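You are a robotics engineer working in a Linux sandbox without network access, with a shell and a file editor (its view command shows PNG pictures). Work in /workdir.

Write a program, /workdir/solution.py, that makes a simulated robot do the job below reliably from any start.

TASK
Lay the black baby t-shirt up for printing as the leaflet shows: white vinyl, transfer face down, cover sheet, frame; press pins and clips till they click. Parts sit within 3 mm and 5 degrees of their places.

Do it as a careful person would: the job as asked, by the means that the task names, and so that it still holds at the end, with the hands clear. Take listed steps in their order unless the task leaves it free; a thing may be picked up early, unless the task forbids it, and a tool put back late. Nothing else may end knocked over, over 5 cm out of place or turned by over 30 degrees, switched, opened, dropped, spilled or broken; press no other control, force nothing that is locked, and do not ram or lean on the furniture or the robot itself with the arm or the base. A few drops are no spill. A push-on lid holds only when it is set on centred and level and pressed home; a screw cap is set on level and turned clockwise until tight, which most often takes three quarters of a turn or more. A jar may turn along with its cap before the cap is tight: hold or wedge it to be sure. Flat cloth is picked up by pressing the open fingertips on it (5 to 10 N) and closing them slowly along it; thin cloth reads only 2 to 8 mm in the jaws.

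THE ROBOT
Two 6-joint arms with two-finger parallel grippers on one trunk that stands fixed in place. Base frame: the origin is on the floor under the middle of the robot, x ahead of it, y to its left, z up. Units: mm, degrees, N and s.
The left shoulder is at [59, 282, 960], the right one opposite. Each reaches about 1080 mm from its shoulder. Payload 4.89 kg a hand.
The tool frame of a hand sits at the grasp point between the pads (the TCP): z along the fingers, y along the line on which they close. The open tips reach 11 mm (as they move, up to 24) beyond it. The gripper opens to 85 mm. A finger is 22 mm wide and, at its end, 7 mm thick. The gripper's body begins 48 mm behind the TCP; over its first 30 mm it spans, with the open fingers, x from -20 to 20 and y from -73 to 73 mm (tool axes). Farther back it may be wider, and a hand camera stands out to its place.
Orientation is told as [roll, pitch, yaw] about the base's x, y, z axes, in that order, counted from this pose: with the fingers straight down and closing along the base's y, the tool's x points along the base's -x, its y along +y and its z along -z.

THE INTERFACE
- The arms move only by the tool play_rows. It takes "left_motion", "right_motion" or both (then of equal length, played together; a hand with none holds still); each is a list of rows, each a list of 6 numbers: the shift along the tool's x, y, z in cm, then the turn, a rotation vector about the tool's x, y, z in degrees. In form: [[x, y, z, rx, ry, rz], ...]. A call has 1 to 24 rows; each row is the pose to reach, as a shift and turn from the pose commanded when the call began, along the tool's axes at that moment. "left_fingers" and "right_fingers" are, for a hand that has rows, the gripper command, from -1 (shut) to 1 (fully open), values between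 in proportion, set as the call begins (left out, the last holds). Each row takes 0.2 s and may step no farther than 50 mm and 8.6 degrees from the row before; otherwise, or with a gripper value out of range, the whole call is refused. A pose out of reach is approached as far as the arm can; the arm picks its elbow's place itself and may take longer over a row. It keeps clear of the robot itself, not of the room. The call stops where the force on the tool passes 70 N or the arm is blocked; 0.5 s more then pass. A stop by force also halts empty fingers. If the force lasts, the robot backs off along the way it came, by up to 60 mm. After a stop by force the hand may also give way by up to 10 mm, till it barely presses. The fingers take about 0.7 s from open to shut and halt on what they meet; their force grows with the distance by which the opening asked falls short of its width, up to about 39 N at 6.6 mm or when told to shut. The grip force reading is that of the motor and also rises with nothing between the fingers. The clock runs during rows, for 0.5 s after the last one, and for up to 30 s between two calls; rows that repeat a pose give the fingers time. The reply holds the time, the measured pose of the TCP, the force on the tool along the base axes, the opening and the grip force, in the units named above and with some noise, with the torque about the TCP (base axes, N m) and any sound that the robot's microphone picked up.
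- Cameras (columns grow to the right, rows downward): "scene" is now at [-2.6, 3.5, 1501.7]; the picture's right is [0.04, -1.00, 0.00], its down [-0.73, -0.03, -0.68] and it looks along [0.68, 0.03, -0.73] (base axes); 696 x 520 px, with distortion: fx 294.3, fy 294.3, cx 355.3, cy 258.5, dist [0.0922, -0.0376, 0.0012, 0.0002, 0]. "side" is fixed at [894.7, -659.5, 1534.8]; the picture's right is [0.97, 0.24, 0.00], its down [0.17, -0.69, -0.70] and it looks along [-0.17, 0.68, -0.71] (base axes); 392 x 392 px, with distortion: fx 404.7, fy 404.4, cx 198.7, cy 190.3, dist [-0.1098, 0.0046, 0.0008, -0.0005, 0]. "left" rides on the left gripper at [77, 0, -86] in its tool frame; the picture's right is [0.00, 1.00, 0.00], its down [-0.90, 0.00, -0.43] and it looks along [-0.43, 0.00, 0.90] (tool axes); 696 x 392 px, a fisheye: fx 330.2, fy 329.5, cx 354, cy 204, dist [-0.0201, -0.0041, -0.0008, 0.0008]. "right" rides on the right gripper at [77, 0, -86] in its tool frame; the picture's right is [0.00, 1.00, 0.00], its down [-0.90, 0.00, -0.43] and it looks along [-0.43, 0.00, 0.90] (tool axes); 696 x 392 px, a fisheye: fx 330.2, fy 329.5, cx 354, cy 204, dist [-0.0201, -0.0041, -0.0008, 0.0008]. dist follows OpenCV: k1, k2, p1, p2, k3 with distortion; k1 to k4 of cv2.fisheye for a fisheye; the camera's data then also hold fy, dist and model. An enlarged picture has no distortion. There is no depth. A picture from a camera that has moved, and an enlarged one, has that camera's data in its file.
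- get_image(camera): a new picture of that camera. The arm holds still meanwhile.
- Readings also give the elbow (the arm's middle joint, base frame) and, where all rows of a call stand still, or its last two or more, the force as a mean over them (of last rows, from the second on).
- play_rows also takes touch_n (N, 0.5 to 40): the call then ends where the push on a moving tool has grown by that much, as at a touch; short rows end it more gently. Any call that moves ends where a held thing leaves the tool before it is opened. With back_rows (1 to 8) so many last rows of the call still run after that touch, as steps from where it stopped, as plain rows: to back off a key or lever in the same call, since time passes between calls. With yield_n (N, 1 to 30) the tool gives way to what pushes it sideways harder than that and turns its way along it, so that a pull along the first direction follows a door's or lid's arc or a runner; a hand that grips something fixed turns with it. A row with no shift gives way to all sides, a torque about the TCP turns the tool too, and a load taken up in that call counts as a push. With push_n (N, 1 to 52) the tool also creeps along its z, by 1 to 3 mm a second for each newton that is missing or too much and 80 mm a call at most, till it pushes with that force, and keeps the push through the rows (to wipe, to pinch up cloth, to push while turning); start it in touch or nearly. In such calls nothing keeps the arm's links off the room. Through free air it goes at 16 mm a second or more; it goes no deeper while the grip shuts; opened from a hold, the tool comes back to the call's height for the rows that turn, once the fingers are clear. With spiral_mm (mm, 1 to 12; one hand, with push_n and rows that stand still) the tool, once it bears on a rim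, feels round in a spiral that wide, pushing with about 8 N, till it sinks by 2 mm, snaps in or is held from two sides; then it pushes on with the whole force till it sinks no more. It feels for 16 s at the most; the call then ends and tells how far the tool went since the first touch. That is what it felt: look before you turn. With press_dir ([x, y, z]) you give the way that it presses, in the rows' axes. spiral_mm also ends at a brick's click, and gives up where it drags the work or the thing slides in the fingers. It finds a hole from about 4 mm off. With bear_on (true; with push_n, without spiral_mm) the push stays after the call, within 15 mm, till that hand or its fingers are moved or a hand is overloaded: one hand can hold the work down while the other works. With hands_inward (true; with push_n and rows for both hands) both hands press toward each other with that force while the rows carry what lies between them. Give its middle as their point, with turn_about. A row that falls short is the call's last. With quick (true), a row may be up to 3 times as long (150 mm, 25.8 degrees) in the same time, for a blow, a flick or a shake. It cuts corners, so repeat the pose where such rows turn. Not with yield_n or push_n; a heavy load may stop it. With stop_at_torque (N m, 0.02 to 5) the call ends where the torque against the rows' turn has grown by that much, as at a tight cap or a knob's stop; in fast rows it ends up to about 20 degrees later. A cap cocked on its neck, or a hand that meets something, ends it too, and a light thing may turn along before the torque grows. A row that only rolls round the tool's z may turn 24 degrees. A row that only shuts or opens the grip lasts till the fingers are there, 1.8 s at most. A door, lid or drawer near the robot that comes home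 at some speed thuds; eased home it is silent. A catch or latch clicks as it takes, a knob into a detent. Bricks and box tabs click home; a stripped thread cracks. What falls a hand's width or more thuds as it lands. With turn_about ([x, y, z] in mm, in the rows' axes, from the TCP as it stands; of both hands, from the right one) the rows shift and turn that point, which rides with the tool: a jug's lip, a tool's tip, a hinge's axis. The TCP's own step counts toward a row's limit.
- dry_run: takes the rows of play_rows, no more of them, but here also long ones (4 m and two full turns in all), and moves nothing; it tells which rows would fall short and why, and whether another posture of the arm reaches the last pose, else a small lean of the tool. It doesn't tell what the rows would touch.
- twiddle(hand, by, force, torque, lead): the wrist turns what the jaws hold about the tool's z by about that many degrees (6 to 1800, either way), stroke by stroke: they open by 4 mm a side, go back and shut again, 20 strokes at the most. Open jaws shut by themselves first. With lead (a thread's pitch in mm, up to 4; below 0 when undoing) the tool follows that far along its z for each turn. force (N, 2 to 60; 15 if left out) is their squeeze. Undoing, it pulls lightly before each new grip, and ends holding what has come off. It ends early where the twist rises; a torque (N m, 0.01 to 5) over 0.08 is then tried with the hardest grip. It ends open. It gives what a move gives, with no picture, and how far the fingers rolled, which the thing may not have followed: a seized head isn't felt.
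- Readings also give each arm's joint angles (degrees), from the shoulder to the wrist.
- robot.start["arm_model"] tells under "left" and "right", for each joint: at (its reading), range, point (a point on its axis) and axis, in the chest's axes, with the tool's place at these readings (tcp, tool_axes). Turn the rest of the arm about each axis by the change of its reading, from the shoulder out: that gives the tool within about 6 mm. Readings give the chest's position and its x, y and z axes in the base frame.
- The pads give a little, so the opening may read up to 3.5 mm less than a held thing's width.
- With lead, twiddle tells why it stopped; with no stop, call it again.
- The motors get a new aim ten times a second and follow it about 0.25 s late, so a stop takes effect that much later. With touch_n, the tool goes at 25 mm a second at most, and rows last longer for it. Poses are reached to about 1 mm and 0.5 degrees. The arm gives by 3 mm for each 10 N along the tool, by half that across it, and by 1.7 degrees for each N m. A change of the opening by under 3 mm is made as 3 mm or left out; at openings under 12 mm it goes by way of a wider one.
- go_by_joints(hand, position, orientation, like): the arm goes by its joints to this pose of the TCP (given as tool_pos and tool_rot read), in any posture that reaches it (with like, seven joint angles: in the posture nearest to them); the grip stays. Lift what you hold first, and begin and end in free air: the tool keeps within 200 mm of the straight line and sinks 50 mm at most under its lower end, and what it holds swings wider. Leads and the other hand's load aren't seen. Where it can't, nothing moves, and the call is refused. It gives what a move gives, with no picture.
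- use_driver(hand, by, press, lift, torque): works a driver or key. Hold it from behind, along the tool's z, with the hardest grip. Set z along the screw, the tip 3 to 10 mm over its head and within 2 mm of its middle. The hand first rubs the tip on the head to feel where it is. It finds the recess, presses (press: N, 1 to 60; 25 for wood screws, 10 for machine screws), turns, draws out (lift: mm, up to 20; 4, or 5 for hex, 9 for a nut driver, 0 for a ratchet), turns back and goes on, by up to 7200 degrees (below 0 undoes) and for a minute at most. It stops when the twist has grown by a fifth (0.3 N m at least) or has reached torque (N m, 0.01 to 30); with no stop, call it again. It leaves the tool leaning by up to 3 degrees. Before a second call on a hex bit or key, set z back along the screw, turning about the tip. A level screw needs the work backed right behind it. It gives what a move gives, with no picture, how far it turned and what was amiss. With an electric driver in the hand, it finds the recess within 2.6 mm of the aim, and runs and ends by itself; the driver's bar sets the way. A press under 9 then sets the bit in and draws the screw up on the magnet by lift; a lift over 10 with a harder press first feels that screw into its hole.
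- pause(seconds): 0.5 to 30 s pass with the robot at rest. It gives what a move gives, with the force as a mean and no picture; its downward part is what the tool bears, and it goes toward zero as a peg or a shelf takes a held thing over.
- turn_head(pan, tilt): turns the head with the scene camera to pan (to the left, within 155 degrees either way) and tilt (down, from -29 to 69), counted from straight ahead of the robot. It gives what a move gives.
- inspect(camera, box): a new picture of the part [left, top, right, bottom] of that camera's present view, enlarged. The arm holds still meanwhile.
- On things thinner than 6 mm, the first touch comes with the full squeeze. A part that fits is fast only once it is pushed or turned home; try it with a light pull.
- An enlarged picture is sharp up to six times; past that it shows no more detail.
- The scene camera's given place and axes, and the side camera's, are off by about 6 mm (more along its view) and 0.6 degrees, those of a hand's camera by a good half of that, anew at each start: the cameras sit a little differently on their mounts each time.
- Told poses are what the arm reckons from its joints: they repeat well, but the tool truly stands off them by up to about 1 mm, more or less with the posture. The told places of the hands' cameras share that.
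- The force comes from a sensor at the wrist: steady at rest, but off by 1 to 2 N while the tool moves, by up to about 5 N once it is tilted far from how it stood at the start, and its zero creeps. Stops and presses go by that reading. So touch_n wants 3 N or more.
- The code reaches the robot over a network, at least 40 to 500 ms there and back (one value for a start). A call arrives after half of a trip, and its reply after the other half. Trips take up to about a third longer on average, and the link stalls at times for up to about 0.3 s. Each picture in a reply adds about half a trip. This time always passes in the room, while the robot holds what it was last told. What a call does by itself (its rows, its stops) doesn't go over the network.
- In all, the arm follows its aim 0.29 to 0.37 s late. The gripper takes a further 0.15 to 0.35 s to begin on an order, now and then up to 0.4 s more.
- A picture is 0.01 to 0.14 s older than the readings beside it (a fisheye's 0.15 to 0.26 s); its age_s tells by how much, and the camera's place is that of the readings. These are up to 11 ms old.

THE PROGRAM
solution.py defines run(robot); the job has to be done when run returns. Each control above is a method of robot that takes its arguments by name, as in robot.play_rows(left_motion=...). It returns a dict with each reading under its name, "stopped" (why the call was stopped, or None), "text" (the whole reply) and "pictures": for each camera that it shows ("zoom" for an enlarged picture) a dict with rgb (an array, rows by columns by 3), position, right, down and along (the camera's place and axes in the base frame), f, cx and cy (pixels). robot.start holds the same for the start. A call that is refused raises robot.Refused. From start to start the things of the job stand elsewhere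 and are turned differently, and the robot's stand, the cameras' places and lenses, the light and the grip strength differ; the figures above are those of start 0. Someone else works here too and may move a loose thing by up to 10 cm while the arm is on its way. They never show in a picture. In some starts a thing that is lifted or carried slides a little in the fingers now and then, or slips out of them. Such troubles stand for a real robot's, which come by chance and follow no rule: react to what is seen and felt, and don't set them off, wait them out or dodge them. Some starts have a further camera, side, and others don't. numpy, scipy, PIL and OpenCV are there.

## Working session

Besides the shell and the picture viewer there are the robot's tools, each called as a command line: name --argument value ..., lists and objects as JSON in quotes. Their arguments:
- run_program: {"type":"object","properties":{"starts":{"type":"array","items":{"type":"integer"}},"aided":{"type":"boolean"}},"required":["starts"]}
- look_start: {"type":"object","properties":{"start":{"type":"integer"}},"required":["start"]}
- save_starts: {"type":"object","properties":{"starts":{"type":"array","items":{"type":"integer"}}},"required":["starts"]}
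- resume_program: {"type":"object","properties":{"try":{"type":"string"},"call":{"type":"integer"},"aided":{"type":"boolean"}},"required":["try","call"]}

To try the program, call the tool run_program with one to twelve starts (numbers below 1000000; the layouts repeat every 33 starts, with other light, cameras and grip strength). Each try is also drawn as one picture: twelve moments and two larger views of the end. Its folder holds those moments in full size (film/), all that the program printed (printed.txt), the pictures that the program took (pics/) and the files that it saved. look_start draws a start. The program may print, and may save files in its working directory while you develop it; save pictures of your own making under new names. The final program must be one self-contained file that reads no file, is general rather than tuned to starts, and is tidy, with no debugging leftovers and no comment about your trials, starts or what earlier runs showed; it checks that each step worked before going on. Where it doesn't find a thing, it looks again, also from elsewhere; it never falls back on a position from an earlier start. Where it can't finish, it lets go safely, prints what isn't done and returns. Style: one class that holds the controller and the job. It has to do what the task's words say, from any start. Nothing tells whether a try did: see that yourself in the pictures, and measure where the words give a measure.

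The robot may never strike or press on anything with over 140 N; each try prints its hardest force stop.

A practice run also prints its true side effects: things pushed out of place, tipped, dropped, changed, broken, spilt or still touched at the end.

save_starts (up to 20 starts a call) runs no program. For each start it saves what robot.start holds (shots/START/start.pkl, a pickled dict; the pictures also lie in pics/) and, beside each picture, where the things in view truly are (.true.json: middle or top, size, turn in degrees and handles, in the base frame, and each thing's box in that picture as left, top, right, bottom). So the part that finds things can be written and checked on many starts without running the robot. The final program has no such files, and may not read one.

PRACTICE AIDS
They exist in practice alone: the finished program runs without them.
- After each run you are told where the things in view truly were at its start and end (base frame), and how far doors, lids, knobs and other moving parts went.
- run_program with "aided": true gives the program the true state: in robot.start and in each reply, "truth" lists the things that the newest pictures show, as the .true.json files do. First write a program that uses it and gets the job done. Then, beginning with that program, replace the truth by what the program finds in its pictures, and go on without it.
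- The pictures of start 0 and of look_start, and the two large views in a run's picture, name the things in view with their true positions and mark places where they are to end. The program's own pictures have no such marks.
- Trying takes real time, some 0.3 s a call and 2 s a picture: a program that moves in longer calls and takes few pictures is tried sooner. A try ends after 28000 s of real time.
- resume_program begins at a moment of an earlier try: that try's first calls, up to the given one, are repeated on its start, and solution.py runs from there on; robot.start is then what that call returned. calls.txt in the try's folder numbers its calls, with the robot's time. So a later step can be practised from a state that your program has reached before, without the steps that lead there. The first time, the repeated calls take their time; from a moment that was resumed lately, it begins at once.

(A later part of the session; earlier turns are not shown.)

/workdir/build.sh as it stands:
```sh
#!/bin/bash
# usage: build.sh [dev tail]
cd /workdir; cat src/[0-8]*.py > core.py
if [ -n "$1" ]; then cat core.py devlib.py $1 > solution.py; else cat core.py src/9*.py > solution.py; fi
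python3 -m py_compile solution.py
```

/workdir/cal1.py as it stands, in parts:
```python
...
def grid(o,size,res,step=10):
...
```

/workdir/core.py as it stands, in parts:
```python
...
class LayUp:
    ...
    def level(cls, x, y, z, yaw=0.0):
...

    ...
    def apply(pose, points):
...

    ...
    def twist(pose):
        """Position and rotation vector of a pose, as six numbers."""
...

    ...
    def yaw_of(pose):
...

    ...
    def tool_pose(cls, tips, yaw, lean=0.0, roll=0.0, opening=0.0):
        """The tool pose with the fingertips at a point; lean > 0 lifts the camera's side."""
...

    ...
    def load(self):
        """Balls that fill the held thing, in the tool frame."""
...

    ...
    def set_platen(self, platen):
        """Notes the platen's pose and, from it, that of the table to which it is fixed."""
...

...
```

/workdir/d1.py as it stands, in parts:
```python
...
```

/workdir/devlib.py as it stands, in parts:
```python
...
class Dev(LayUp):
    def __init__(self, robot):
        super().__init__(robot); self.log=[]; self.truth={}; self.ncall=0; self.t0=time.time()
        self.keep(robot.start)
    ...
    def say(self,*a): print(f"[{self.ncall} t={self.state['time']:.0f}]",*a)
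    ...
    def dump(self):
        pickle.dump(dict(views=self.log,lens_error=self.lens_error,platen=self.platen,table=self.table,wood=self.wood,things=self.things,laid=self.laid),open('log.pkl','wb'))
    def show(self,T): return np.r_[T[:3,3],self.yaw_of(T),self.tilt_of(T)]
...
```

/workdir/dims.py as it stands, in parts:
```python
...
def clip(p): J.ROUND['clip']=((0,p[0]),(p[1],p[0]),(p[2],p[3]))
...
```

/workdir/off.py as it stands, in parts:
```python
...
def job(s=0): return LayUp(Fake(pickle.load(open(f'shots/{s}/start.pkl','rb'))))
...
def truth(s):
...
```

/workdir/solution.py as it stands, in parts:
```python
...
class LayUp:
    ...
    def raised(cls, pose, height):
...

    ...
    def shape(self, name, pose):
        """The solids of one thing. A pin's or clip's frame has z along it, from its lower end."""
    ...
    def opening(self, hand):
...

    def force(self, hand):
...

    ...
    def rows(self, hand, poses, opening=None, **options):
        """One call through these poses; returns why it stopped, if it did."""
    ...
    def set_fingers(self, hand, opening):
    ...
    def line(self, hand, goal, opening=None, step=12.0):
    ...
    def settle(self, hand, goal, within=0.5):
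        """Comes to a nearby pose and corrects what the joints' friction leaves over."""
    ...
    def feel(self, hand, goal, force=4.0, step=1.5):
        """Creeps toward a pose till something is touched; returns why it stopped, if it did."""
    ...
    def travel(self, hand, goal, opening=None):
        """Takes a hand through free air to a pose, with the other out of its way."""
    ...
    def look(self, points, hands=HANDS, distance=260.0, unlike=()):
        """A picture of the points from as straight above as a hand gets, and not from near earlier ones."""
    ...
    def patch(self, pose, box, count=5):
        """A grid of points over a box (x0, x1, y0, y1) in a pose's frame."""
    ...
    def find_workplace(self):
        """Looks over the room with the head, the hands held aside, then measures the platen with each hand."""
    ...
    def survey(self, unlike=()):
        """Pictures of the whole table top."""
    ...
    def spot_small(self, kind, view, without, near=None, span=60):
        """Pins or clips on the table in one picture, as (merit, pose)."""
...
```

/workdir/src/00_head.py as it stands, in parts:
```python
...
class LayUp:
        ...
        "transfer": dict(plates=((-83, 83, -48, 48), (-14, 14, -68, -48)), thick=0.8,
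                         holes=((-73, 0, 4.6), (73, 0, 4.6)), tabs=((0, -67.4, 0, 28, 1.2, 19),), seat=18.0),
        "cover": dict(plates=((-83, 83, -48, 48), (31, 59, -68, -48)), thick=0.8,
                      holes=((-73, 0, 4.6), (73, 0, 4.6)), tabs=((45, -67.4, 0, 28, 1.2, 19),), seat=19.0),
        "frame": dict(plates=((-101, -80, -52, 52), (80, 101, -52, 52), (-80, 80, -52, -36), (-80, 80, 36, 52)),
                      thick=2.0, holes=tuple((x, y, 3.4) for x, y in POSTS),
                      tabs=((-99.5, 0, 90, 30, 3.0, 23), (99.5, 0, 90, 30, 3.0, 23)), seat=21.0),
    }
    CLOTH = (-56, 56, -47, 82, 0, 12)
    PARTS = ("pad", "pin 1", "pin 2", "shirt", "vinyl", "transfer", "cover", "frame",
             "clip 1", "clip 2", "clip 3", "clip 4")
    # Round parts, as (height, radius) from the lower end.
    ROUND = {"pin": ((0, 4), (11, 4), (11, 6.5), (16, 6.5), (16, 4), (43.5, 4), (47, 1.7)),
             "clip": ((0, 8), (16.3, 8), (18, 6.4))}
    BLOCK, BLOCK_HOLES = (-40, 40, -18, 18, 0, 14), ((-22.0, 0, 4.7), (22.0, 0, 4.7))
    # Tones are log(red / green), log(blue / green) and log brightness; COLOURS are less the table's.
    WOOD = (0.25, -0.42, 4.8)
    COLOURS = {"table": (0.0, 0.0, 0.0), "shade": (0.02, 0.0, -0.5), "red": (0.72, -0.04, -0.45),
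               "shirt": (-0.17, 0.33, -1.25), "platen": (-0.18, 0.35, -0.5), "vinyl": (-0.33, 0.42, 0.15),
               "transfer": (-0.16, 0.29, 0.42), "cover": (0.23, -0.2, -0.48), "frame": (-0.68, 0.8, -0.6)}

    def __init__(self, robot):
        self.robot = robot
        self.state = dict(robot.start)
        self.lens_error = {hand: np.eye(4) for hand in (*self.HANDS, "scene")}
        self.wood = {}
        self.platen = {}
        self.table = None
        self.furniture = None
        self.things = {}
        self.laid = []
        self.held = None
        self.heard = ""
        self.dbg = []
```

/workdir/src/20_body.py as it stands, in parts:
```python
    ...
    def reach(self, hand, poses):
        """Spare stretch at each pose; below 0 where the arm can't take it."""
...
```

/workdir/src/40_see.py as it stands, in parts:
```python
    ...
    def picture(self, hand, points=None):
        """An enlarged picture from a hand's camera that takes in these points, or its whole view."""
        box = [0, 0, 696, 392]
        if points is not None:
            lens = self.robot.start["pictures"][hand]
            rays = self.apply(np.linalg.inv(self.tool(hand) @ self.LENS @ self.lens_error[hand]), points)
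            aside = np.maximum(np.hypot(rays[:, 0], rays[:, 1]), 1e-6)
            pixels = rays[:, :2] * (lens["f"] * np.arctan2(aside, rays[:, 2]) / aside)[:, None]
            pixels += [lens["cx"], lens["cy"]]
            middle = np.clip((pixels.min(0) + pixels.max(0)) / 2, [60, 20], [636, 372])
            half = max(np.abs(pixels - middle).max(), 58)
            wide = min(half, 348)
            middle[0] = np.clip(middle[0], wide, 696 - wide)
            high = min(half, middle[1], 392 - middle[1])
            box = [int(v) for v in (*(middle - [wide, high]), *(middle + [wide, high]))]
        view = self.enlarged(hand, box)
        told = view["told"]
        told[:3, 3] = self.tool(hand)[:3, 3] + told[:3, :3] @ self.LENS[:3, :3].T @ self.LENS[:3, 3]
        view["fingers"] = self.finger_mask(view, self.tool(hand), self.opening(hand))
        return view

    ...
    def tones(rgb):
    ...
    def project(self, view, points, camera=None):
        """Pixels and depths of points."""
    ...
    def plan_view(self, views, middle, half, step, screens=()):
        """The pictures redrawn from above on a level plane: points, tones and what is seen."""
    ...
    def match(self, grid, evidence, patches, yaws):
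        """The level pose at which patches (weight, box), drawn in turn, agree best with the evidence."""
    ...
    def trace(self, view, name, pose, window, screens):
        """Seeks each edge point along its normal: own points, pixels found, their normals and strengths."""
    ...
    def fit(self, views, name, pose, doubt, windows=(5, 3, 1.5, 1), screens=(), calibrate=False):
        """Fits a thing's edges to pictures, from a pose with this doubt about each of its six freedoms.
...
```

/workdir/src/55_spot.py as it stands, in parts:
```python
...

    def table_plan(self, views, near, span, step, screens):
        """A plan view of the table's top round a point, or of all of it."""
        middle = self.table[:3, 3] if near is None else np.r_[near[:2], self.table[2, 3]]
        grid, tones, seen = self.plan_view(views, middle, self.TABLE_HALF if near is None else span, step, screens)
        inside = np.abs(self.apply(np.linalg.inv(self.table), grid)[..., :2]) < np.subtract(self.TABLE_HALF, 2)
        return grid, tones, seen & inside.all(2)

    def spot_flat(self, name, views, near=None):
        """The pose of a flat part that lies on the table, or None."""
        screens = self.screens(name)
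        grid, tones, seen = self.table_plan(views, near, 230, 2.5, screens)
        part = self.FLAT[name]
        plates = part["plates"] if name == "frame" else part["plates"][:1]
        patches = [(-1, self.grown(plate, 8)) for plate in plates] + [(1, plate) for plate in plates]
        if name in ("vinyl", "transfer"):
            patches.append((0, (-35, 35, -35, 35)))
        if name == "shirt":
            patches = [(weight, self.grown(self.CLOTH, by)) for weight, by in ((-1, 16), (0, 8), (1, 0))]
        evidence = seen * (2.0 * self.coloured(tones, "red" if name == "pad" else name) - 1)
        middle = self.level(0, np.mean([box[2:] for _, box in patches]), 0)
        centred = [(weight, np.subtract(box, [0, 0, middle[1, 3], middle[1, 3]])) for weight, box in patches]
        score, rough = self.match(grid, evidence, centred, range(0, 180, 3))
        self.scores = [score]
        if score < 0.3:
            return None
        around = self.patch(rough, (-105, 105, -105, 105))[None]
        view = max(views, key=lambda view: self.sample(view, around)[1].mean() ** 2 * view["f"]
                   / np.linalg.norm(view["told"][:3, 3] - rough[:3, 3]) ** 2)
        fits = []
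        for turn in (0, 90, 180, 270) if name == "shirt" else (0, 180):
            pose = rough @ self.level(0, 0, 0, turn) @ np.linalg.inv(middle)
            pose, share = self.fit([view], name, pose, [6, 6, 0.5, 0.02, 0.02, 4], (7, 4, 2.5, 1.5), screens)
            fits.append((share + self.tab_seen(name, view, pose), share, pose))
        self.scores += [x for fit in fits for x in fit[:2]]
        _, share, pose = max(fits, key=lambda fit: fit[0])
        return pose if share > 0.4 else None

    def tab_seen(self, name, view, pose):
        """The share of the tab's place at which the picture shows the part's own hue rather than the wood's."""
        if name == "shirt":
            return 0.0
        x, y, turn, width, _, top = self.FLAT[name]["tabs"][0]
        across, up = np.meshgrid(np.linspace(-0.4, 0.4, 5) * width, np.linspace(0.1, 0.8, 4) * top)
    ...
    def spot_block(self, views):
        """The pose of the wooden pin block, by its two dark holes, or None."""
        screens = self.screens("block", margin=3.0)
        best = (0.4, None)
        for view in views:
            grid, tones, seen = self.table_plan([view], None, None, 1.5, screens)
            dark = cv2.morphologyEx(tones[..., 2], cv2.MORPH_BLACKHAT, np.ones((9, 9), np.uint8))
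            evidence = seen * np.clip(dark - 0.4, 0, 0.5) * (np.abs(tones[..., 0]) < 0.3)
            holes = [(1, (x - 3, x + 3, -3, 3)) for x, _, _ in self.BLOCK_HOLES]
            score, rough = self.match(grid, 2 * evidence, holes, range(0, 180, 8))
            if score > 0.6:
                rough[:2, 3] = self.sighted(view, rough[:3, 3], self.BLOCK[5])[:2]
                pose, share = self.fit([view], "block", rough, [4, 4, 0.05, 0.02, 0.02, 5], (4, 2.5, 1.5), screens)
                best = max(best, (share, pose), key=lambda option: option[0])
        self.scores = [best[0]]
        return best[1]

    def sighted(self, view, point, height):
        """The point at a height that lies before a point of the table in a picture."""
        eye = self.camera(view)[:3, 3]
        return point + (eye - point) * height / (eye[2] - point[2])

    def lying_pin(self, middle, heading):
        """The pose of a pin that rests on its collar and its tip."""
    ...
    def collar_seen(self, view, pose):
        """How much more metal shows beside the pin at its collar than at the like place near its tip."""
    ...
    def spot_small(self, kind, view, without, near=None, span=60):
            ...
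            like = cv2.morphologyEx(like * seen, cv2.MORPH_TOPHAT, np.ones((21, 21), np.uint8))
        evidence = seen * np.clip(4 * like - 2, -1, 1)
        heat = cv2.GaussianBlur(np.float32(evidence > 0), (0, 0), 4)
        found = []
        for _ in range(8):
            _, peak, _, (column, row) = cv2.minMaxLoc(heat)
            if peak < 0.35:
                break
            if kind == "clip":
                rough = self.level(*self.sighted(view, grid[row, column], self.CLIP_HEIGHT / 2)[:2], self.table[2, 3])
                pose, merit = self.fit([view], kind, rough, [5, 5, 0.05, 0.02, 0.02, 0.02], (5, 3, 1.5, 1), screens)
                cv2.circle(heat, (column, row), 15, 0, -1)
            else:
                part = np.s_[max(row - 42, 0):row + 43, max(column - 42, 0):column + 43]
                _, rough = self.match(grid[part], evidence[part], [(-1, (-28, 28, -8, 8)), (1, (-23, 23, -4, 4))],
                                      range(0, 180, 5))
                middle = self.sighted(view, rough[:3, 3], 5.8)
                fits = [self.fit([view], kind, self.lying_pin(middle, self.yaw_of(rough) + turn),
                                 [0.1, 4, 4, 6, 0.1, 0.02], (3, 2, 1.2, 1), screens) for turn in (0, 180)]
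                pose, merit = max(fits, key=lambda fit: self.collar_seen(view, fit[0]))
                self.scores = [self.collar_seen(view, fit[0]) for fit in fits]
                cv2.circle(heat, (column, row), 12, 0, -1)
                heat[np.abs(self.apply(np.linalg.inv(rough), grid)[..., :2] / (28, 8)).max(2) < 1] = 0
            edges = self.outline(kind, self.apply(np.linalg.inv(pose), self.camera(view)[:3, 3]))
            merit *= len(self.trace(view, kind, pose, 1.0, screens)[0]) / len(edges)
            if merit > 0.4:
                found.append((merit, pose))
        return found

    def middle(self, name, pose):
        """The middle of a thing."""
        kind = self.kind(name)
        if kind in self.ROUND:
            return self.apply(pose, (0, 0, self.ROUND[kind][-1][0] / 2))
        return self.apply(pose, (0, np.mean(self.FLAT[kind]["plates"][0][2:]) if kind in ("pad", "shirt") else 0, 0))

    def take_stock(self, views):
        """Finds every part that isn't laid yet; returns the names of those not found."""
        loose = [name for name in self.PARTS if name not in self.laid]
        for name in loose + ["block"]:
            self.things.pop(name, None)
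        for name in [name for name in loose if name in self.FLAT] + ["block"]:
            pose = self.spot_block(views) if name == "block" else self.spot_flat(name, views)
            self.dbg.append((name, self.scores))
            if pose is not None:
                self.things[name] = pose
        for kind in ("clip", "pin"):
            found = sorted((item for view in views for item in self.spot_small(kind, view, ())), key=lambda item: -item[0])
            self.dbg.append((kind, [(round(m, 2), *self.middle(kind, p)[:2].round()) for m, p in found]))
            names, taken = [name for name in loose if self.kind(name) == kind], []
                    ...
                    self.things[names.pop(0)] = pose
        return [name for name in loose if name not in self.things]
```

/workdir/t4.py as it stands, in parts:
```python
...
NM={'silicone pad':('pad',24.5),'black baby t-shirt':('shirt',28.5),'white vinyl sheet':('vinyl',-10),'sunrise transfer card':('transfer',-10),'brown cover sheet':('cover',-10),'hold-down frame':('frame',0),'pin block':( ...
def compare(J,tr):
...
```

View /workdir/v/m.png

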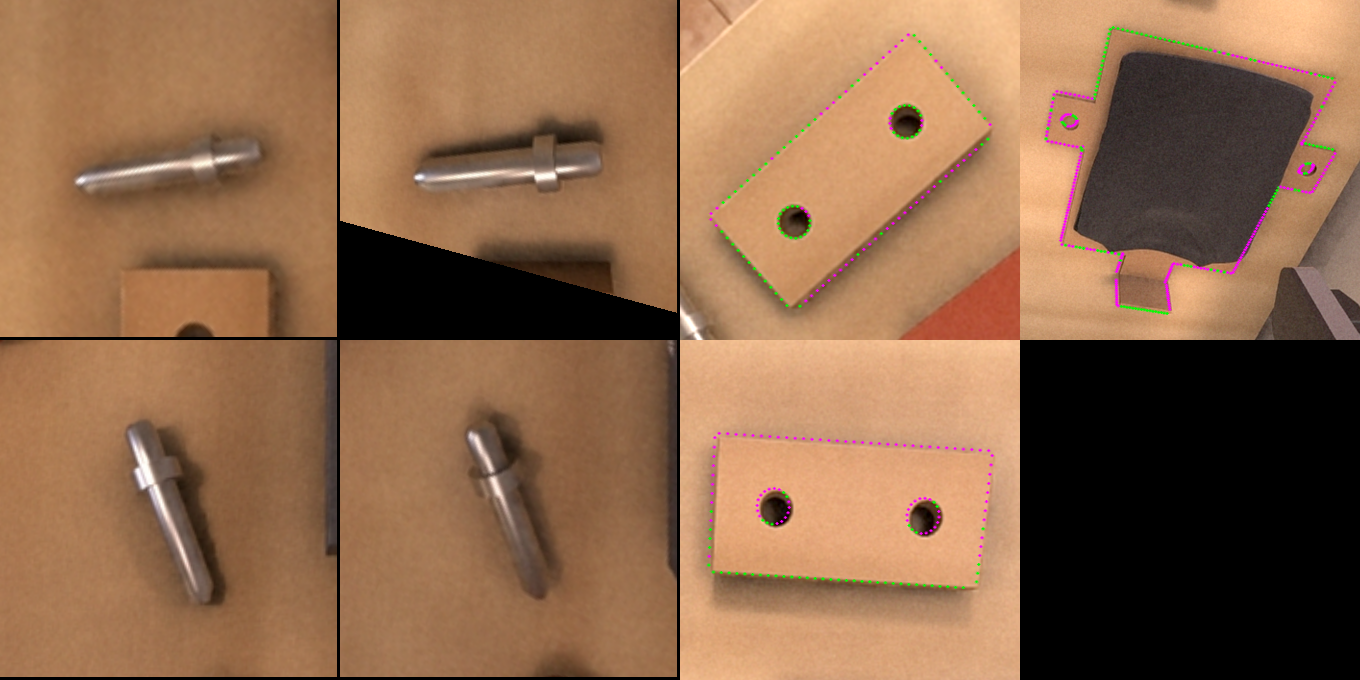

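```bash
cd /workdir && python3 - <<'E'
p='src/55_spot.py'; s=open(p).read()
s=s.replace('''        return pose if share > 0.4 else None

    def tab_seen(self, name, view, pose):
        """The share of the tab's place at which the picture shows the part's own hue rather than the wood's."""
        if name == "shirt":
            return 0.0
''','''        return pose if share > (0.2 if name == "shirt" else 0.4) else None

    def tab_seen(self, name, view, pose):
        """How well a picture bears out the tab's place: by its hue, or by the edges of the shirt's board."""
        if name == "shirt":
            own, pixels, normals, strength = self.trace(view, name, pose, 2.0, ())
            error = np.abs(np.sum((self.project(view, self.apply(pose, own))[0] - pixels) * normals, axis=1))
            jutting = (np.abs(own[:, 0]) > 64) | (own[:, 1] > 96)
            return np.sum(strength[jutting] * (error[jutting] < 2)) / max(jutting.sum(), 1)
''')
s=s.replace('best = (0.4, None)','best = (0.8, None)').replace('np.clip(dark - 0.4, 0, 0.5) * (np.abs(tones[..., 0]) < 0.3)','np.clip(dark - 0.3, 0, 0.5) * (np.abs(tones[..., 0]) < 0.4)').replace('if score > 0.6:\n                rough','if score > 0.4:\n                rough').replace('max(best, (share, pose)','max(best, (score + share, pose)')
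s=s.replace('holes = [(1, (x - 3, x + 3, -3, 3)) for x, _, _ in self.BLOCK_HOLES]','holes = [(1, (x - 2, x + 2, -2, 2)) for x, _, _ in self.BLOCK_HOLES]')
a=s.index('            if kind == "clip":\n                rough'); b=s.index('    def middle(')
s=s[:a]+'''            part = np.s_[max(row - 42, 0):row + 43, max(column - 42, 0):column + 43]
            cv2.circle(heat, (column, row), 14, 0, -1)
            if kind == "clip":
                rough = self.level(*self.sighted(view, grid[row, column], self.CLIP_HEIGHT / 2)[:2], self.table[2, 3])
                pose, merit = self.fit([view], kind, rough, [5, 5, 0.05, 0.02, 0.02, 0.02], (5, 3, 1.5, 1), screens)
                found += [(merit * peak, pose)] * bool(merit > 0.4)
                continue
            merit, rough = self.match(grid[part], evidence[part], self.PIN_PATCHES, range(0, 180, 4))
            core = np.abs(self.apply(np.linalg.inv(rough), grid)[..., :2] / (22, 2.5)).max(2) < 1
            heat[cv2.dilate(np.uint8(core), np.ones((11, 11))) > 0] = 0
            if merit > 0.55 and evidence[core].mean() > 0.3:
                middle = self.sighted(view, rough[:3, 3], 6.5)
                fits = [self.fit([view], kind, self.lying_pin(middle, self.yaw_of(rough) + turn),
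                                 [0.1, 2, 3, 4, 0.1, 0.02], (2.5, 1.5, 1), screens)[0] for turn in (0, 180)]
                self.scores = [self.collar_seen(view, fit) for fit in fits]
                found.append((merit, max(fits, key=lambda fit: self.collar_seen(view, fit))))
                self.dbg.append(('   pin', [merit, evidence[core].mean(), *middle[:2], *self.scores]))
        return found

'''+s[b:]
open(p,'w').write(s)
p='src/00_head.py'; s=open(p).read()
s=s.replace("    BLOCK, BLOCK_HOLES","    PIN_PATCHES = ((-1, (-29, 29, -9, 9)), (0, (-25, 25, -6, 6)), (1, (-23, 23, -3.5, 3.5)))\n    BLOCK, BLOCK_HOLES")
open(p,'w').write(s)
E
./build.sh d1.py && python3 t4.py v 007_start3 007_start18 007_start1 007_start7 007_start15 007_start12 | grep  "007\|shirt \|block \|   pin \[[0-9]"
```

```text
007_start3 ['pin 2'] 4.6 pad:0.9/-0 shirt:0.7/-0 vinyl:0.5/-1 transfer:1.1/-1 cover:1.0/-0 frame:1.2/0 pin:0.7 pin:158.3 clip:2.5 clip:0.3 clip:1.5 clip:0.8 block:59.1/-49
     shirt [0.97, 0.35, 0.34, 0.23, 0.11, 1.47, 0.76, 0.22, 0.11]
     block [1.0499999523162842]
        pin [0.88, 1.0, 798.68, 224.79, 0.55, -0.49]
        pin [0.85, 1.0, 798.55, 226.14, 0.49, -0.59]
        pin [0.63, 0.86, 800.6, 224.54, 0.39, -0.26]
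007_start18 [] 3.3 pad:0.8/-0 shirt:7.8/0 vinyl:1.4/-0 transfer:1.5/-1 cover:1.9/-0 frame:1.6/-0 pin:1.1 pin:1.9 clip:1.5 clip:1.5 clip:1.2 clip:0.6 block:1.2/0
     shirt [0.98, 0.22, 0.2, 0.28, 0.12, 0.56, 0.3, 0.24, 0.1]
     block [1.4800000190734863]
        pin [0.93, 1.0, 673.91, -9.63, 1.58, -1.54]
        pin [0.8, 1.0, 612.44, -196.4, -0.17, 0.34]
        pin [0.8, 0.95, 674.11, -10.4, -0.06, 0.18]
        pin [0.72, 0.94, 610.31, -196.96, -0.49, 0.76]
007_start1 [] 3.3 pad:1.5/-0 shirt:0.3/0 vinyl:0.4/0 transfer:0.1/-1 cover:0.6/0 frame:0.3/-0 pin:1.0 pin:1.4 clip:1.7 clip:0.1 clip:1.8 clip:0.7 block:0.5/0
     shirt [0.97, 0.25, 0.25, 0.09, 0.03, 1.14, 0.61, 0.16, 0.07]
     block [1.5399999618530273]
        pin [0.81, 0.98, 650.78, -61.54, -1.48, 1.36]
        pin [0.6, 0.74, 855.31, 74.16, 0.38, -0.47]
        pin [0.89, 1.0, 857.41, 72.47, 0.31, -0.58]
        pin [0.83, 1.0, 650.87, -59.7, -0.93, 0.91]
        pin [0.9, 1.0, 857.1, 72.54, -0.05, 0.23]
007_start7 [] 3.3 pad:0.6/0 shirt:0.7/-0 vinyl:1.6/0 transfer:1.3/-1 cover:1.4/-0 frame:1.1/0 pin:1.2 pin:1.9 clip:1.4 clip:1.8 clip:0.8 clip:2.0 block:1.4/-0
     shirt [0.97, 0.22, 0.18, 0.19, 0.07, 1.01, 0.41, 0.2, 0.08]
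     block [1.8300000429153442]
        pin [0.89, 0.99, 684.86, 28.79, -0.93, 1.1]
        pin [0.92, 0.99, 684.05, 29.04, -1.05, 0.91]
        pin [0.91, 1.0, 627.28, -57.09, -0.88, 0.88]
        pin [0.92, 1.0, 629.09, -54.96, -0.55, 0.89]
007_start15 [] 3.1 pad:0.8/-0 shirt:0.8/0 vinyl:1.0/-0 transfer:0.4/-0 cover:0.5/-0 frame:0.3/0 pin:1.3 pin:3.1 clip:0.6 clip:0.8 clip:0.7 clip:0.5 block:0.6/0
     shirt [0.96, 0.22, 0.21, 0.16, 0.06, 1.27, 0.62, 0.1, 0.03]
     block [1.4700000286102295]
        pin [0.89, 0.92, 741.58, 116.62, -0.35, 0.4]
        pin [0.97, 1.0, 621.9, -42.84, 1.14, -1.17]
        pin [0.74, 1.0, 743.25, 118.62, -0.48, 0.32]
        pin [0.83, 0.96, 620.68, -40.67, 0.32, -0.4]
007_start12 [] 3.2 pad:1.9/-0 shirt:0.8/-0 vinyl:0.6/-1 transfer:1.1/-1 cover:0.1/-0 frame:0.6/0 pin:2.7 pin:2.2 clip:2.0 clip:1.1 clip:2.4 clip:1.9 block:2.3/-0
     shirt [0.97, 0.13, 0.12, 0.22, 0.08, 1.05, 0.52, 0.18, 0.08]
     block [1.8200000524520874]
        pin [0.96, 1.0, 682.55, 248.88, -1.28, 1.23]
        pin [0.88, 1.0, 609.81, 15.93, 0.95, -1.03]
        pin [0.88, 0.99, 609.33, 17.18, 0.69, -0.84]
```

```bash
cd /workdir && python3 - <<'E'
p='src/55_spot.py'; s=open(p).read()
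a=s.index('        best = (0.8, None)'); b=s.index('    def sighted')
s=s[:a]+'''        best = (0.3, None)
        for view in views:
            grid, tones, seen = self.table_plan([view], None, None, 1.5, screens, self.BLOCK[5])
            dark = cv2.morphologyEx(tones[..., 2], cv2.MORPH_BLACKHAT, np.ones((9, 9), np.uint8))
            count, _, stats, centres = cv2.connectedComponentsWithStats(np.uint8(seen & (dark > 0.5)))
            holes = [grid[0, 0] + 1.5 * np.r_[centres[i], 0] for i in range(1, count)
                     if stats[i, 4] > 6 and stats[i, 2:4].max() < 10]
            for one, other in itertools.combinations(holes, 2):
                if abs(np.linalg.norm(one - other) - 2 * self.BLOCK_HOLES[1][0]) < 4:
                    rough = self.level(*(one + other)[:2] / 2, self.table[2, 3],
                                       np.degrees(np.arctan2(*(one - other)[1::-1])))
                    pose, share = self.fit([view], "block", rough, [2, 2, 0.5, 0.02, 0.02, 3], (3, 1.5), screens)
                    best = max(best, (share, pose), key=lambda option: option[0])
        self.scores = [best[0]]
        return best[1]

'''+s[b:]
s=s.replace('def table_plan(self, views, near, span, step, screens):','def table_plan(self, views, near, span, step, screens, height=0.0):').replace('''self.plan_view(views, middle, self.TABLE_HALF if near is None else span, step, screens)''','''self.plan_view(views, middle + (0, 0, height), self.TABLE_HALF if near is None else span,
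                                           step, screens)''')
s=s.replace('''self.table_plan(views, near, 230, 2.5, screens)
        part = self.FLAT[name]
''','''self.table_plan(views, near, 230, 2.0, screens, self.TOPS[name])
        part = self.FLAT[name]
''').replace('self.TOPS[name]','7.0 if name == "shirt" else 1.0')
s=s.replace('''        self.scores = [score]
''','''        rough[2, 3] = self.table[2, 3]
        self.scores = [score]
''').replace('''            pose, share = self.fit([view], name, pose, [6, 6, 0.5, 0.02, 0.02, 4], (7, 4, 2.5, 1.5), screens)
''','''            self.dbg.append(('rough', name, pose))
            pose, share = self.fit([view], name, pose, [3, 3, 0.5, 0.02, 0.02, 2], (4.5, 3, 2, 1.5), screens)
''')
s=s.replace('''if name in self.FLAT] + ["block"]:
            pose = self.spot_block(views) if name == "block" else self.spot_flat(name, views)
''','''if name in self.FLAT]:
            pose = self.spot_flat(name, views)
''').replace('''        return [name for name in loose if name not in self.things]''','''        block = self.spot_block(views)
        if block is not None:
            self.things["block"] = block
        return [name for name in loose if name not in self.things]''')
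open(p,'w').write(s)
E
./build.sh d1.py && python3 - <<'E'
from t4 import *
for s in (1,3,7,12,15,18):
    J,V=load(f'007_start{s}'); S=V[-6:]; m=J.take_stock(S); print(s,m,compare(J,truth(s)))
    t=[t for t in truth(s) if 'shirt' in t['name']][0]; T=J.level(*t['centre'][:2],720,t['yaw'])@J.level(0,-28.5,0)
    print('   ',min([J.twist(np.linalg.inv(T)@d[2]) for d in J.dbg if d[0]=='rough' and d[1]=='shirt'],key=lambda x:abs(x[5])))
E
```

```text
1 [] pad:1.5/-0 shirt:0.3/0 vinyl:0.4/0 transfer:0.1/-1 cover:0.6/0 frame:0.3/-0 pin:1.0 pin:1.4 clip:1.7 clip:0.1 clip:1.8 clip:0.7 block:0.5/0
    [ 3.66 -3.45  0.62  0.    0.    3.  ]
3 [] pad:0.9/-0 shirt:0.7/-0 vinyl:0.5/-1 transfer:1.1/-1 cover:1.0/-0 frame:1.1/0 pin:0.7 pin:1.6 clip:2.5 clip:0.3 clip:1.5 clip:0.8 block:0.3/-0
    [ 0.81 -2.48  0.37  0.    0.    1.  ]
7 [] pad:0.7/0 shirt:0.8/-0 vinyl:1.6/0 transfer:1.4/-1 cover:1.4/-0 frame:1.1/0 pin:1.2 pin:1.9 clip:1.4 clip:1.8 clip:0.8 clip:2.0 block:1.4/-0
    [ 1.03 -4.68 -0.43  0.    0.    1.  ]
12 [] pad:1.9/-0 shirt:2.2/-0 vinyl:0.6/-1 transfer:1.3/-1 cover:0.1/-0 frame:0.5/0 pin:2.7 pin:2.2 clip:2.0 clip:1.1 clip:2.4 clip:1.9 block:2.3/-0
    [-1.11 -4.58  0.93  0.    0.   -0.  ]
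15 [] pad:0.8/-0 shirt:0.8/0 vinyl:1.0/-0 transfer:0.4/-0 cover:0.5/-0 frame:0.3/0 pin:1.3 pin:3.1 clip:0.6 clip:0.8 clip:0.7 clip:0.5 block:0.6/0
    [-1.06 -2.56  0.68  0.    0.   -0.  ]
18 [] pad:0.8/-0 shirt:0.9/0 vinyl:1.4/-0 transfer:1.5/-0 cover:1.9/-0 frame:1.6/-0 pin:1.1 pin:1.9 clip:1.5 clip:1.5 clip:1.2 clip:0.6 block:1.2/0
    [-1.68 -2.36  0.01  0.    0.    2.  ]
```

```bash
cd /workdir && sed -i 's/CLOTH = (-56, 56, -47, 82, 0, 12)/CLOTH = (-56, 56, -50, 79, 0, 12)/' src/00_head.py && cat > src/60_plan.py <<'E'
    # ------------------------------------------------------------------ planning grips

    def grips(self, name, pose):
        """Ways to grip a thing that rests at a pose: costs, tool poses and the opening to come with."""
        kind, options = self.kind(name), []
        if kind in self.FLAT:
            part = self.FLAT[kind]
            for (x, y, turn, _, _, top), flip, lean in itertools.product(part["tabs"], (0, 180), range(-48, 49, 8)):
                height = part["thick"] + 2.5 + 11 * abs(np.sin(np.radians(lean)))
                along = -np.tan(np.radians(lean)) * max(top - height, 0) / 2
                tab = pose @ self.level(x, y, 0, turn + flip)
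                options.append((abs(lean) / 4, tab @ self.tool_pose((along, 0, height), 0, lean)))
        elif kind == "clip":
            for yaw, lean, aside in itertools.product(range(0, 360, 10), range(-30, 41, 10), (0, -3, 3, -6, 6)):
                height = 4 + 11 * abs(np.sin(np.radians(lean)))
                along = aside - np.tan(np.radians(lean)) * (self.CLIP_HEIGHT - height) / 2
                options.append((abs(lean) / 2 + 1.5 * abs(aside),
                                self.level(*pose[:3, 3], yaw) @ self.tool_pose((along, 0, height), 0, lean)))
        else:
            heading = np.degrees(np.arctan2(pose[1, 2], pose[0, 2]))
            for flip, slope, station in itertools.product((0, 180), range(-30, 61, 5), range(27, 41, 2)):
                lean = slope if flip == 0 else -slope
                sine, cosine = np.sin(np.radians(slope)), np.cos(np.radians(slope))
                spot = self.apply(pose, (0, 0, station))
                low = self.level(*spot[:2], pose[2, 3] - 7.9, heading)
                along = -11 * cosine * np.clip(slope / 25, -1, 1)
                if station + along - 11 * cosine + 6 * abs(sine) < 18:
                    continue
                tips = (along, 0, 0.8 + 11 * abs(sine))
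                options.append((abs(station - 33) / 3, low @ self.tool_pose(tips, flip, lean)))
        costs, tools = zip(*options)
        return np.array(costs), np.array(tools)

    def ease(self, hand, tools, kind, clutter):
        """A cost for how tight a hand finds these poses and the way up from them; infinite if too tight."""
        costs = np.full(len(tools), np.inf)
        spare = self.reach(hand, tools)
        index = np.flatnonzero(spare > 6)
        gap = np.full(len(index), 100.0)
        for height in (0, 20, self.HOVER, self.HOVER + 30 * (kind in self.FLAT)):
            if len(index):
                room = self.room(hand, tools[index] + self.pose((0, 0, height)) - np.eye(4), self.OPENING[kind], clutter)
                gap = np.minimum(gap, room)
                index, gap = index[gap > 1.2], gap[gap > 1.2]
        costs[index] = 20 / gap + np.maximum(50 - spare[index], 0) / 8
        return costs

    def plan(self, name, pose, goals, clutter=None):
        """The best (hand, tool pose, goal) for taking a thing from a pose to one of the goals, or None."""
        kind = self.kind(name)
        clutter = self.clutter(name) if clutter is None else clutter
        costs, tools = self.grips(name, pose)
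        best = (np.inf, None)
        for hand in self.HANDS:
            totals = costs + self.ease(hand, tools, kind, clutter)
            order = [i for i in np.argsort(totals) if np.isfinite(totals[i])]
            size = max(1, 400 // len(goals))
            for first in range(0, len(order), size):
                chunk = order[first:first + size]
                if totals[chunk[0]] >= best[0] or (best[1] is not None and first > 0):
                    break
                placed = (np.array(goals) @ np.linalg.inv(pose))[None] @ tools[chunk][:, None]
                placed = placed.reshape(-1, 4, 4)
                slant = np.degrees(np.arccos(np.clip(-placed[:, 2, 2], -1, 1)))
                fine = slant < 61
                if fine.any():
                    sums = np.repeat(totals[chunk], len(goals))
                    sums[~fine] = np.inf
                    sums[fine] += self.ease(hand, placed[fine], kind, clutter) + slant[fine] / 20
                    which = int(sums.argmin())
                    if sums[which] < best[0]:
                        best = (sums[which], (hand, tools[chunk[which // len(goals)]], goals[which % len(goals)]))
        return best[1]

    def places(self, name):
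        """The poses in which a part may end."""
        kind, platen = self.kind(name), self.things["platen"]
        if kind in self.FLAT:
            return [platen @ self.level(0, 0, self.FLAT[kind]["seat"], turn) for turn in (0, 180)[:1 + (kind == "frame")]]
        spots, height = (self.PIN_HOLES, -self.PIN_STUB) if kind == "pin" else (self.POSTS, self.CLIP_SEAT)
        taken = [self.things[other][:2, 3] for other in self.laid if self.kind(other) == kind]
        return [platen @ self.level(x, y, height, turn) for x, y in spots for turn in range(0, 360, 15)
                if all(np.linalg.norm(self.apply(platen, (x, y, 0))[:2] - other) > 20 for other in taken)]

E
python3 - <<'E'
p='/workdir/src/00_head.py'; s=open(p).read()
s=s.replace('''    # Tones are''','''    CLIP_SEAT = 23.0
    HOVER = 50.0
    OPENING = dict.fromkeys(FLAT, 18.0) | {"pin": 20.0, "clip": 26.0}
    # Tones are''')
open(p,'w').write(s)
E
./build.sh d1.py && cat > t5.py <<'E'
from t4 import *
def world(s):
    J=job(s); tr=truth(s); b=[t for t in tr if t['name']=='pin block']
    c=np.array(b[0]['centre'])-[600,265,727] if b else None
    J.set_platen(J.level(732+c[0],50+c[1],742,-90)); n={'pin':0,'clip':0}
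    rng=np.random.default_rng(s)
    for t in tr:
        if t['name'] not in NM: continue
        k,o=NM[t['name']]
        if k in n:
            n[k]+=1; J.things[f'{k} {n[k]}']=J.level(*t['centre'][:2],720) if k=='clip' else J.lying_pin(t['centre'],t['yaw']+(90 if t.get('size',[1,0])[0]<t.get('size',[1,0])[1] else 0)+180*rng.integers(2))
        else: J.things[k]=J.level(*t['centre'][:2],720,t['yaw'])@J.level(0,-o,0)
    return J
if __name__=='__main__':
  for s in range(20):
    J=world(s); out=[]; t=time.time()
    for name in J.PARTS:
        if name not in J.things: out.append(name+'?'); continue
        G=J.places(name); r=J.plan(name,J.things[name],G)
        if r is None: out.append(name.upper()+':NONE'); J.things[name]=G[0]
        else:
            h,T,g=r; sl=np.degrees(np.arcsin(T[2,0])); out.append(f"{name[:3]}:{h[0]}{sl:.0f}"); J.things[name]=g
        J.laid.append(name)
    print(s,' '.join(out),f'{time.time()-t:.0f}s',flush=True)
E
python3 t5.py
```

```text
0 PAD:NONE PIN 1:NONE pin:r40 shi:l-16 vin:r0 tra:r0 cov:l0 fra:l-8 cli:r-10 cli:l0 cli:l0 CLIP 4:NONE 13s
1 pad:r16 pin:r45 PIN 2:NONE SHIRT:NONE vin:r0 tra:r0 cov:r0 fra:r-8 cli:l0 cli:l0 cli:r-20 cli:r0 13s
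2 pad:l-8 pin:r35 PIN 2:NONE SHIRT:NONE vin:r0 tra:r0 cov:l0 fra:l-8 cli:l0 cli:l0 cli:l10 cli:r0 17s
3 pad:l0 PIN 1:NONE pin:r50 SHIRT:NONE vin:l0 tra:r0 cov:l0 fra:l-16 cli:l0 cli:l-10 cli:l10 cli:l0 8s
4 PAD:NONE pin:l50 pin:l-40 SHIRT:NONE vin:r0 tra:r0 cov:r0 fra:r0 cli:l-10 cli:l0 cli:l0 cli:r0 19s
5 pad:r-8 PIN 1:NONE pin:r50 SHIRT:NONE vin:r0 tra:r0 cov:l0 fra:r-8 cli:l-10 cli:l0 cli:l0 cli:r0 17s
6 pad:r-16 PIN 1:NONE PIN 2:NONE SHIRT:NONE vin:r0 tra:r0 cov:r0 fra:r0 cli:l0 cli:l-10 cli:l0 cli:r0 15s
7 pad:r-24 pin:l45 pin:r40 SHIRT:NONE vin:r0 tra:r0 cov:r0 fra:r-16 cli:l-20 cli:l-10 cli:l0 cli:r0 11s
8 pad:l8 pin:l-35 PIN 2:NONE SHIRT:NONE vin:r0 tra:r0 cov:l0 fra:l-24 cli:l0 cli:l0 cli:l0 cli:l-10 14s
9 pad:r-8 pin:r35 pin:l-40 SHIRT:NONE vin:r0 tra:r0 cov:r0 fra:r-16 cli:l0 cli:l0 cli:r0 cli:r0 13s
10 pad:l0 PIN 1:NONE pin:l50 SHIRT:NONE vin:l0 tra:r0 cov:l0 fra:l-8 cli:l-30 cli:l10 cli:l0 cli:l0 15s
11 pad:l-8 PIN 1:NONE PIN 2:NONE SHIRT:NONE vin:r0 tra:r0 cov:r0 fra:r-8 cli:l0 cli:l0 cli:r10 cli:l10 10s
12 PAD:NONE pin:l-35 pin:r50 SHIRT:NONE vin:r0 tra:r0 cov:r0 fra:r-16 cli:r0 cli:l10 cli:r0 cli:r0 11s
13 PAD:NONE pin:r45 pin:l35 SHIRT:NONE vin:r0 tra:r0 cov:r0 fra:l-16 cli:l0 cli:l0 cli:r10 cli:l0 14s
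14 pad:r-16 pin:l45 pin:l45 SHIRT:NONE vin:r0 tra:r0 cov:r0 fra:r-8 cli:r0 cli:l0 cli:l10 cli:r10 7s
15 pad:l0 pin:l-35 PIN 2:NONE SHIRT:NONE vin:r0 tra:r0 cov:l0 fra:l0 cli:l-20 cli:l0 cli:l0 cli:l0 11s
16 pad:r-40 pin:l45 PIN 2:NONE SHIRT:NONE vin:r0 tra:r0 cov:r0 fra:r-24 cli:l-20 cli:l0 cli:r10 cli:l0 11s
17 pad:l8 PIN 1:NONE pin:l45 SHIRT:NONE vin:r0 tra:r0 cov:r0 fra:r-8 cli:l0 cli:l-20 cli:l0 cli:r0 12s
18 pad:r24 pin:r-40 pin:l45 SHIRT:NONE vin:r0 tra:r0 cov:r0 fra:r-16 cli:l0 cli:r0 cli:r10 cli:r0 11s
19 pad:l0 PIN 1:NONE PIN 2:NONE SHIRT:NONE vin:r0 tra:r0 cov:l0 fra:r-16 cli:l0 cli:l0 cli:l-10 cli:r0 13s
```

```bash
cd /workdir && head -12 runs/008_start12/calls.txt | cut -c1-150; tail -2 runs/008_start12/calls.txt | cut -c1-150
cat > src/70_skills.py <<'E'
    # ------------------------------------------------------------------ taking and laying

    def corners(self, name, pose, margin):
        """Points round a thing, for a picture to take in."""
        signs = np.array(list(itertools.product((-1, 1), repeat=3)))
        return np.vstack([(signs * (row[12:15] + [margin, margin, 0])) @ row[:9].reshape(3, 3).T + row[9:12]
                          for row in self.shape(name, pose)])

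    def restock(self):
        """Looks the table over, from other places if need be, till every loose part is found."""
        views = []
        for _ in range(3):
            views = self.survey(views) + views
            missing = self.take_stock(views)
            if not missing:
                return
        raise RuntimeError("not found: " + ", ".join(missing))

    def locate(self, name):
        """Measures a loose part from close by."""
        kind, views = self.kind(name), []
        for _ in range(3):
            near = self.middle(name, self.things[name])
            span = 115 if kind in self.FLAT else 40
            views.append(self.look(self.patch(self.level(*near), (-span, span, -span, span)),
                                   distance=260.0 if kind in self.FLAT else 220.0, unlike=views))
            if kind in self.FLAT:
                pose = self.spot_flat(name, views[-1:], near)
            else:
                found = self.spot_small(kind, views[-1], (name,), near, span)
                pose = max(found, key=lambda item: item[0])[1] if found else None
            if pose is None:
                self.restock()
                continue
            self.things[name] = pose
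            if kind != "pin" or self.collar_seen(views[-1], pose) > 0.35:
                return
        raise RuntimeError(f"the {name} could not be measured")

    def remeasure(self, name, hand):
        """The pose of a resting part as the hand over it sees it, or None if it isn't where it was."""
        kind, pose, screens = self.kind(name), self.things[name], self.screens(name)
        view = self.picture(hand, self.corners(name, pose, 8))
        doubt = {"pin": [0.1, 1.5, 2, 2, 0.1, 0.02], "clip": [3, 3, 0.3, 0.02, 0.02, 0.02]}
        pose, share = self.fit([view], name, pose, doubt.get(kind, [3, 3, 0.7, 0.05, 0.05, 1.5]), (3.5, 2, 1.2, 1), screens)
        self.say("remeasure", name, round(share, 2), self.twist(np.linalg.inv(self.things[name]) @ pose))
        return pose if share > 0.3 else None

    def pick(self, name, hand, tool):
        """Grips a resting part and lifts it; returns whether it is held."""
        kind = self.kind(name)
        grip = np.linalg.inv(self.things[name]) @ tool
        self.travel(hand, self.raised(tool, self.HOVER), self.OPENING[kind])
        pose = self.remeasure(name, hand)
        if pose is None:
            return False
        self.things[name], tool = pose, pose @ grip
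        self.line(hand, self.raised(tool, 26))
        self.settle(hand, self.raised(tool, 26))
        touched = self.feel(hand, self.raised(tool, -3.0 if kind == "pin" else 0.0))
        self.say("down", touched is not None, self.tool(hand)[:3, 3] - tool[:3, 3], self.force(hand))
        if touched and self.tool(hand)[2, 3] > tool[2, 3] + 2.5:
            self.line(hand, self.raised(tool, self.HOVER))
            return False
        if kind == "pin":
            pose = self.raised(pose, self.tool(hand)[2, 3] - tool[2, 3] + 0.8)
        width = self.set_fingers(hand, 0.0)
        self.say("width", width, self.state[hand + "_grip_force"], self.force(hand))
        held = np.linalg.inv(self.tool(hand)) @ pose
        held[1, 3] = np.linalg.inv(grip)[1, 3]
        self.held = dict(name=name, hand=hand, pose=held)
        del self.things[name]
        self.line(hand, self.raised(self.tool(hand), 12), step=4.0)
        self.line(hand, self.raised(tool, self.HOVER + 30 * (kind in self.FLAT)))
        self.say("lifted", self.opening(hand), self.force(hand), self.state[hand + "_wrist_torque"])
        return self.check_hold()

    def check_hold(self, view=None):
        """Measures how the part sits in the fingers; returns whether it is still there."""
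        name, hand, held = self.held["name"], self.held["hand"], self.held["pose"]
        kind, pose = self.kind(name), self.tool(hand) @ held
        view = view or self.picture(hand, self.corners(name, pose, 8))
        if kind in self.FLAT:
            pose, share = self.fit([view], name, pose, [2, 1, 2, 3, 3, 1], (7, 4, 2, 1.2, 1))
        else:
            pose, share = self.fit([view], name, pose, [1, 1, 1, 2, 2, 0.02], (3, 2, 1.2, 1))
        self.say("hold", round(share, 2), self.twist(np.linalg.inv(self.tool(hand) @ held) @ pose))
        if kind in self.FLAT:
            self.held["pose"] = np.linalg.inv(self.tool(hand)) @ pose
        return share > 0.3

    def carry_pose(self, pose):
        """The tool pose that puts the held part at a pose."""
        return pose @ np.linalg.inv(self.held["pose"])

    def sight_platen(self, hand, view, screens):
        """The platen's pose as one picture shows it."""
        pose, share = self.fit([view], "platen", self.platen[hand], [1, 1, 0.5, 0.02, 0.02, 0.3], (2.5, 1.5, 1), screens)
        self.say("platen", round(share, 2), self.twist(np.linalg.inv(self.platen[hand]) @ pose))
        return pose if share > 0.4 else self.platen[hand]

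    def let_go(self):
        name, hand = self.held["name"], self.held["hand"]
        self.things[name] = self.tool(hand) @ self.held["pose"]
        self.held = None
        self.set_fingers(hand, self.OPENING[self.kind(name)])
        self.line(hand, self.raised(self.tool(hand), self.HOVER))

    def lay_flat(self, goal):
        """Lowers the held flat part to its place on the platen."""
        name, hand = self.held["name"], self.held["hand"]
        place = np.linalg.inv(self.things["platen"]) @ goal
        entry = 8.0 if name == "pad" else self.PIN_TOP + 4 - place[2, 3]
        platen = self.platen[hand]
        self.travel(hand, self.carry_pose(self.raised(platen @ place, 58 - place[2, 3])))
        for height in (entry + 8, entry):
            pose = self.tool(hand) @ self.held["pose"]
            view = self.picture(hand, np.vstack([self.corners(name, pose, 5), self.corners("platen", platen, 0)]))
            self.check_hold(view)
            platen = self.sight_platen(hand, view, np.vstack([self.clutter("platen"), self.shape(name, pose)]))
            self.line(hand, self.carry_pose(self.raised(platen @ place, height)), step=6.0)
        self.settle(hand, self.carry_pose(self.raised(platen @ place, entry)), 0.4)
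        f0 = self.force(hand)
        touched = self.feel(hand, self.carry_pose(self.raised(platen @ place, -6)), 4.0, 1.2)
        self.say("laid", touched is not None, self.twist(np.linalg.inv(platen) @ self.tool(hand) @ self.held["pose"]), self.force(hand) - f0)
        self.let_go()
        view = self.picture(hand, self.corners(name, self.things[name], 8))
        pose, share = self.fit([view], name, self.things[name], [2, 2, 3, 2, 2, 1], (4, 2, 1.2, 1))
        self.say("rests", round(share, 2), self.twist(np.linalg.inv(platen) @ pose))
        self.things[name] = pose

    def push_home(self, goal):
        """Sets the held pin into its hole or the held clip onto its post."""
        name, hand = self.held["name"], self.held["hand"]
        kind = self.kind(name)
        place = np.linalg.inv(self.things["platen"]) @ goal
        entry = self.PIN_STUB if kind == "pin" else self.POST_TOP - self.CLIP_SEAT
        goal = self.platen[hand] @ place
        self.travel(hand, self.carry_pose(self.raised(goal, self.HOVER + 10)))
        self.check_hold()
        self.line(hand, self.carry_pose(self.raised(goal, entry + 4)))
        self.settle(hand, self.carry_pose(self.raised(goal, entry + 4)), 0.4)
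        self.picture(hand, self.corners(name, self.raised(goal, entry), 14))
        f0 = self.force(hand)
        touched = self.feel(hand, self.carry_pose(self.raised(goal, -2)), 4.0, 1.0)
        self.say("touch", touched is not None, self.twist(np.linalg.inv(goal) @ self.tool(hand) @ self.held["pose"]), self.force(hand) - f0)
        self.picture(hand, self.corners(name, self.raised(goal, entry), 14))
        down = (-self.tool(hand)[2, :3]).tolist()
        self.rows(hand, [self.tool(hand)] * 6, push_n=40.0, spiral_mm=4.0, press_dir=down)
        self.say("pushed", self.twist(np.linalg.inv(goal) @ self.tool(hand) @ self.held["pose"]), self.force(hand) - f0, self.opening(hand))
        self.picture(hand, self.corners(name, goal, 14))
        self.let_go()
        self.picture(hand, self.corners(name, goal, 14))
        self.things[name] = goal

E
python3 - <<'E'
p='/workdir/src/00_head.py'; s=open(p).read()
s=s.replace('''        self.lens_error =''','''        self.lenses = {hand: {key: robot.start["pictures"][hand][key] for key in ("f", "cx", "cy")}
                       for hand in self.HANDS}
        self.lens_error =''')
open(p,'w').write(s)
p='/workdir/src/40_see.py'; s=open(p).read()
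s=s.replace('self.robot.start["pictures"][hand]','self.lenses[hand]')
open(p,'w').write(s)
p='/workdir/devlib.py'; s=open(p).read()
s=s.replace('''        super().__init__(robot); self.log''','''        if 'left' not in robot.start.get('pictures',{}) or 'right' not in robot.start['pictures']:
            robot.start['pictures']={h:dict(f=330.2,cx=354,cy=204) for h in self.HANDS}
        super().__init__(robot); self.cks={}; self.log''')
s=s.replace("things=self.things,laid=self.laid)","things=self.things,laid=self.laid,cks=self.cks)")
s+='''    KEYS=('lenses','lens_error','wood','platen','things','laid','held')
    def checkpoint(self,tag):
        import copy
        self.cks[tag]=(self.state['time'],copy.deepcopy({k:getattr(self,k) for k in self.KEYS})); self.say('==',tag)
    def restore(self,blob):
        import base64
        for k,v in pickle.loads(base64.b64decode(blob)).items(): setattr(self,k,v)
        self.set_platen(self.things['platen'])
'''
open(p,'w').write(s)
E
cat > ck.py <<'E'
# usage: ck.py run tag  -> appends CK to solution.py, prints the call number
import sys,pickle,base64,re
run,tag=sys.argv[1:3]; t,st=pickle.load(open(f'runs/{run}/log.pkl','rb'))['cks'][tag]
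open('solution.py','a').write(f"\nCK={base64.b64encode(pickle.dumps(st))!r}\n")
print(t); L=open(f'runs/{run}/calls.txt').read().split('\n')
for l in L:
    m=re.findall(r'[\d.]+',l)
    if len(m)>1 and abs(float(m[1])-t)<1.5: print(l[:100])
E
cat > d3.py <<'E'
CK=None
def run(robot):
    J=Dev(robot)
    try:
        if CK: J.restore(CK)
        else: J.find_workplace(); J.restock()
        for name in ORDER:
            if name in J.laid: continue
            J.checkpoint(name)
            J.locate(name)
            r=J.plan(name,J.things[name],J.places(name))
            if r is None: J.say('no plan',name); break
            hand,tool,goal=r; J.say(name,hand,'lean',np.degrees(np.arcsin(tool[2,0])))
            if not J.pick(name,hand,tool): J.say('pick failed'); break
            (J.lay_flat if name in J.FLAT else J.push_home)(goal); J.laid.append(name)
        J.checkpoint('end')
    finally:
        J.dump(); print('cpu',time.process_time(),'wall',time.time()-J.t0)
ORDER=['pad','pin 1','pin 2']
E
./build.sh d3.py
```

```text
1 1.8 s play_rows
2 5.8 s play_rows
3 7.7 s play_rows
4 11.3 s play_rows
5 12.7 s turn_head
6 12.9 s inspect
7 17.6 s play_rows
8 21.6 s play_rows
9 21.9 s inspect
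10 25.5 s play_rows
11 25.7 s inspect
12 28.2 s play_rows
154 417.1 s play_rows
155 417.3 s inspect
```

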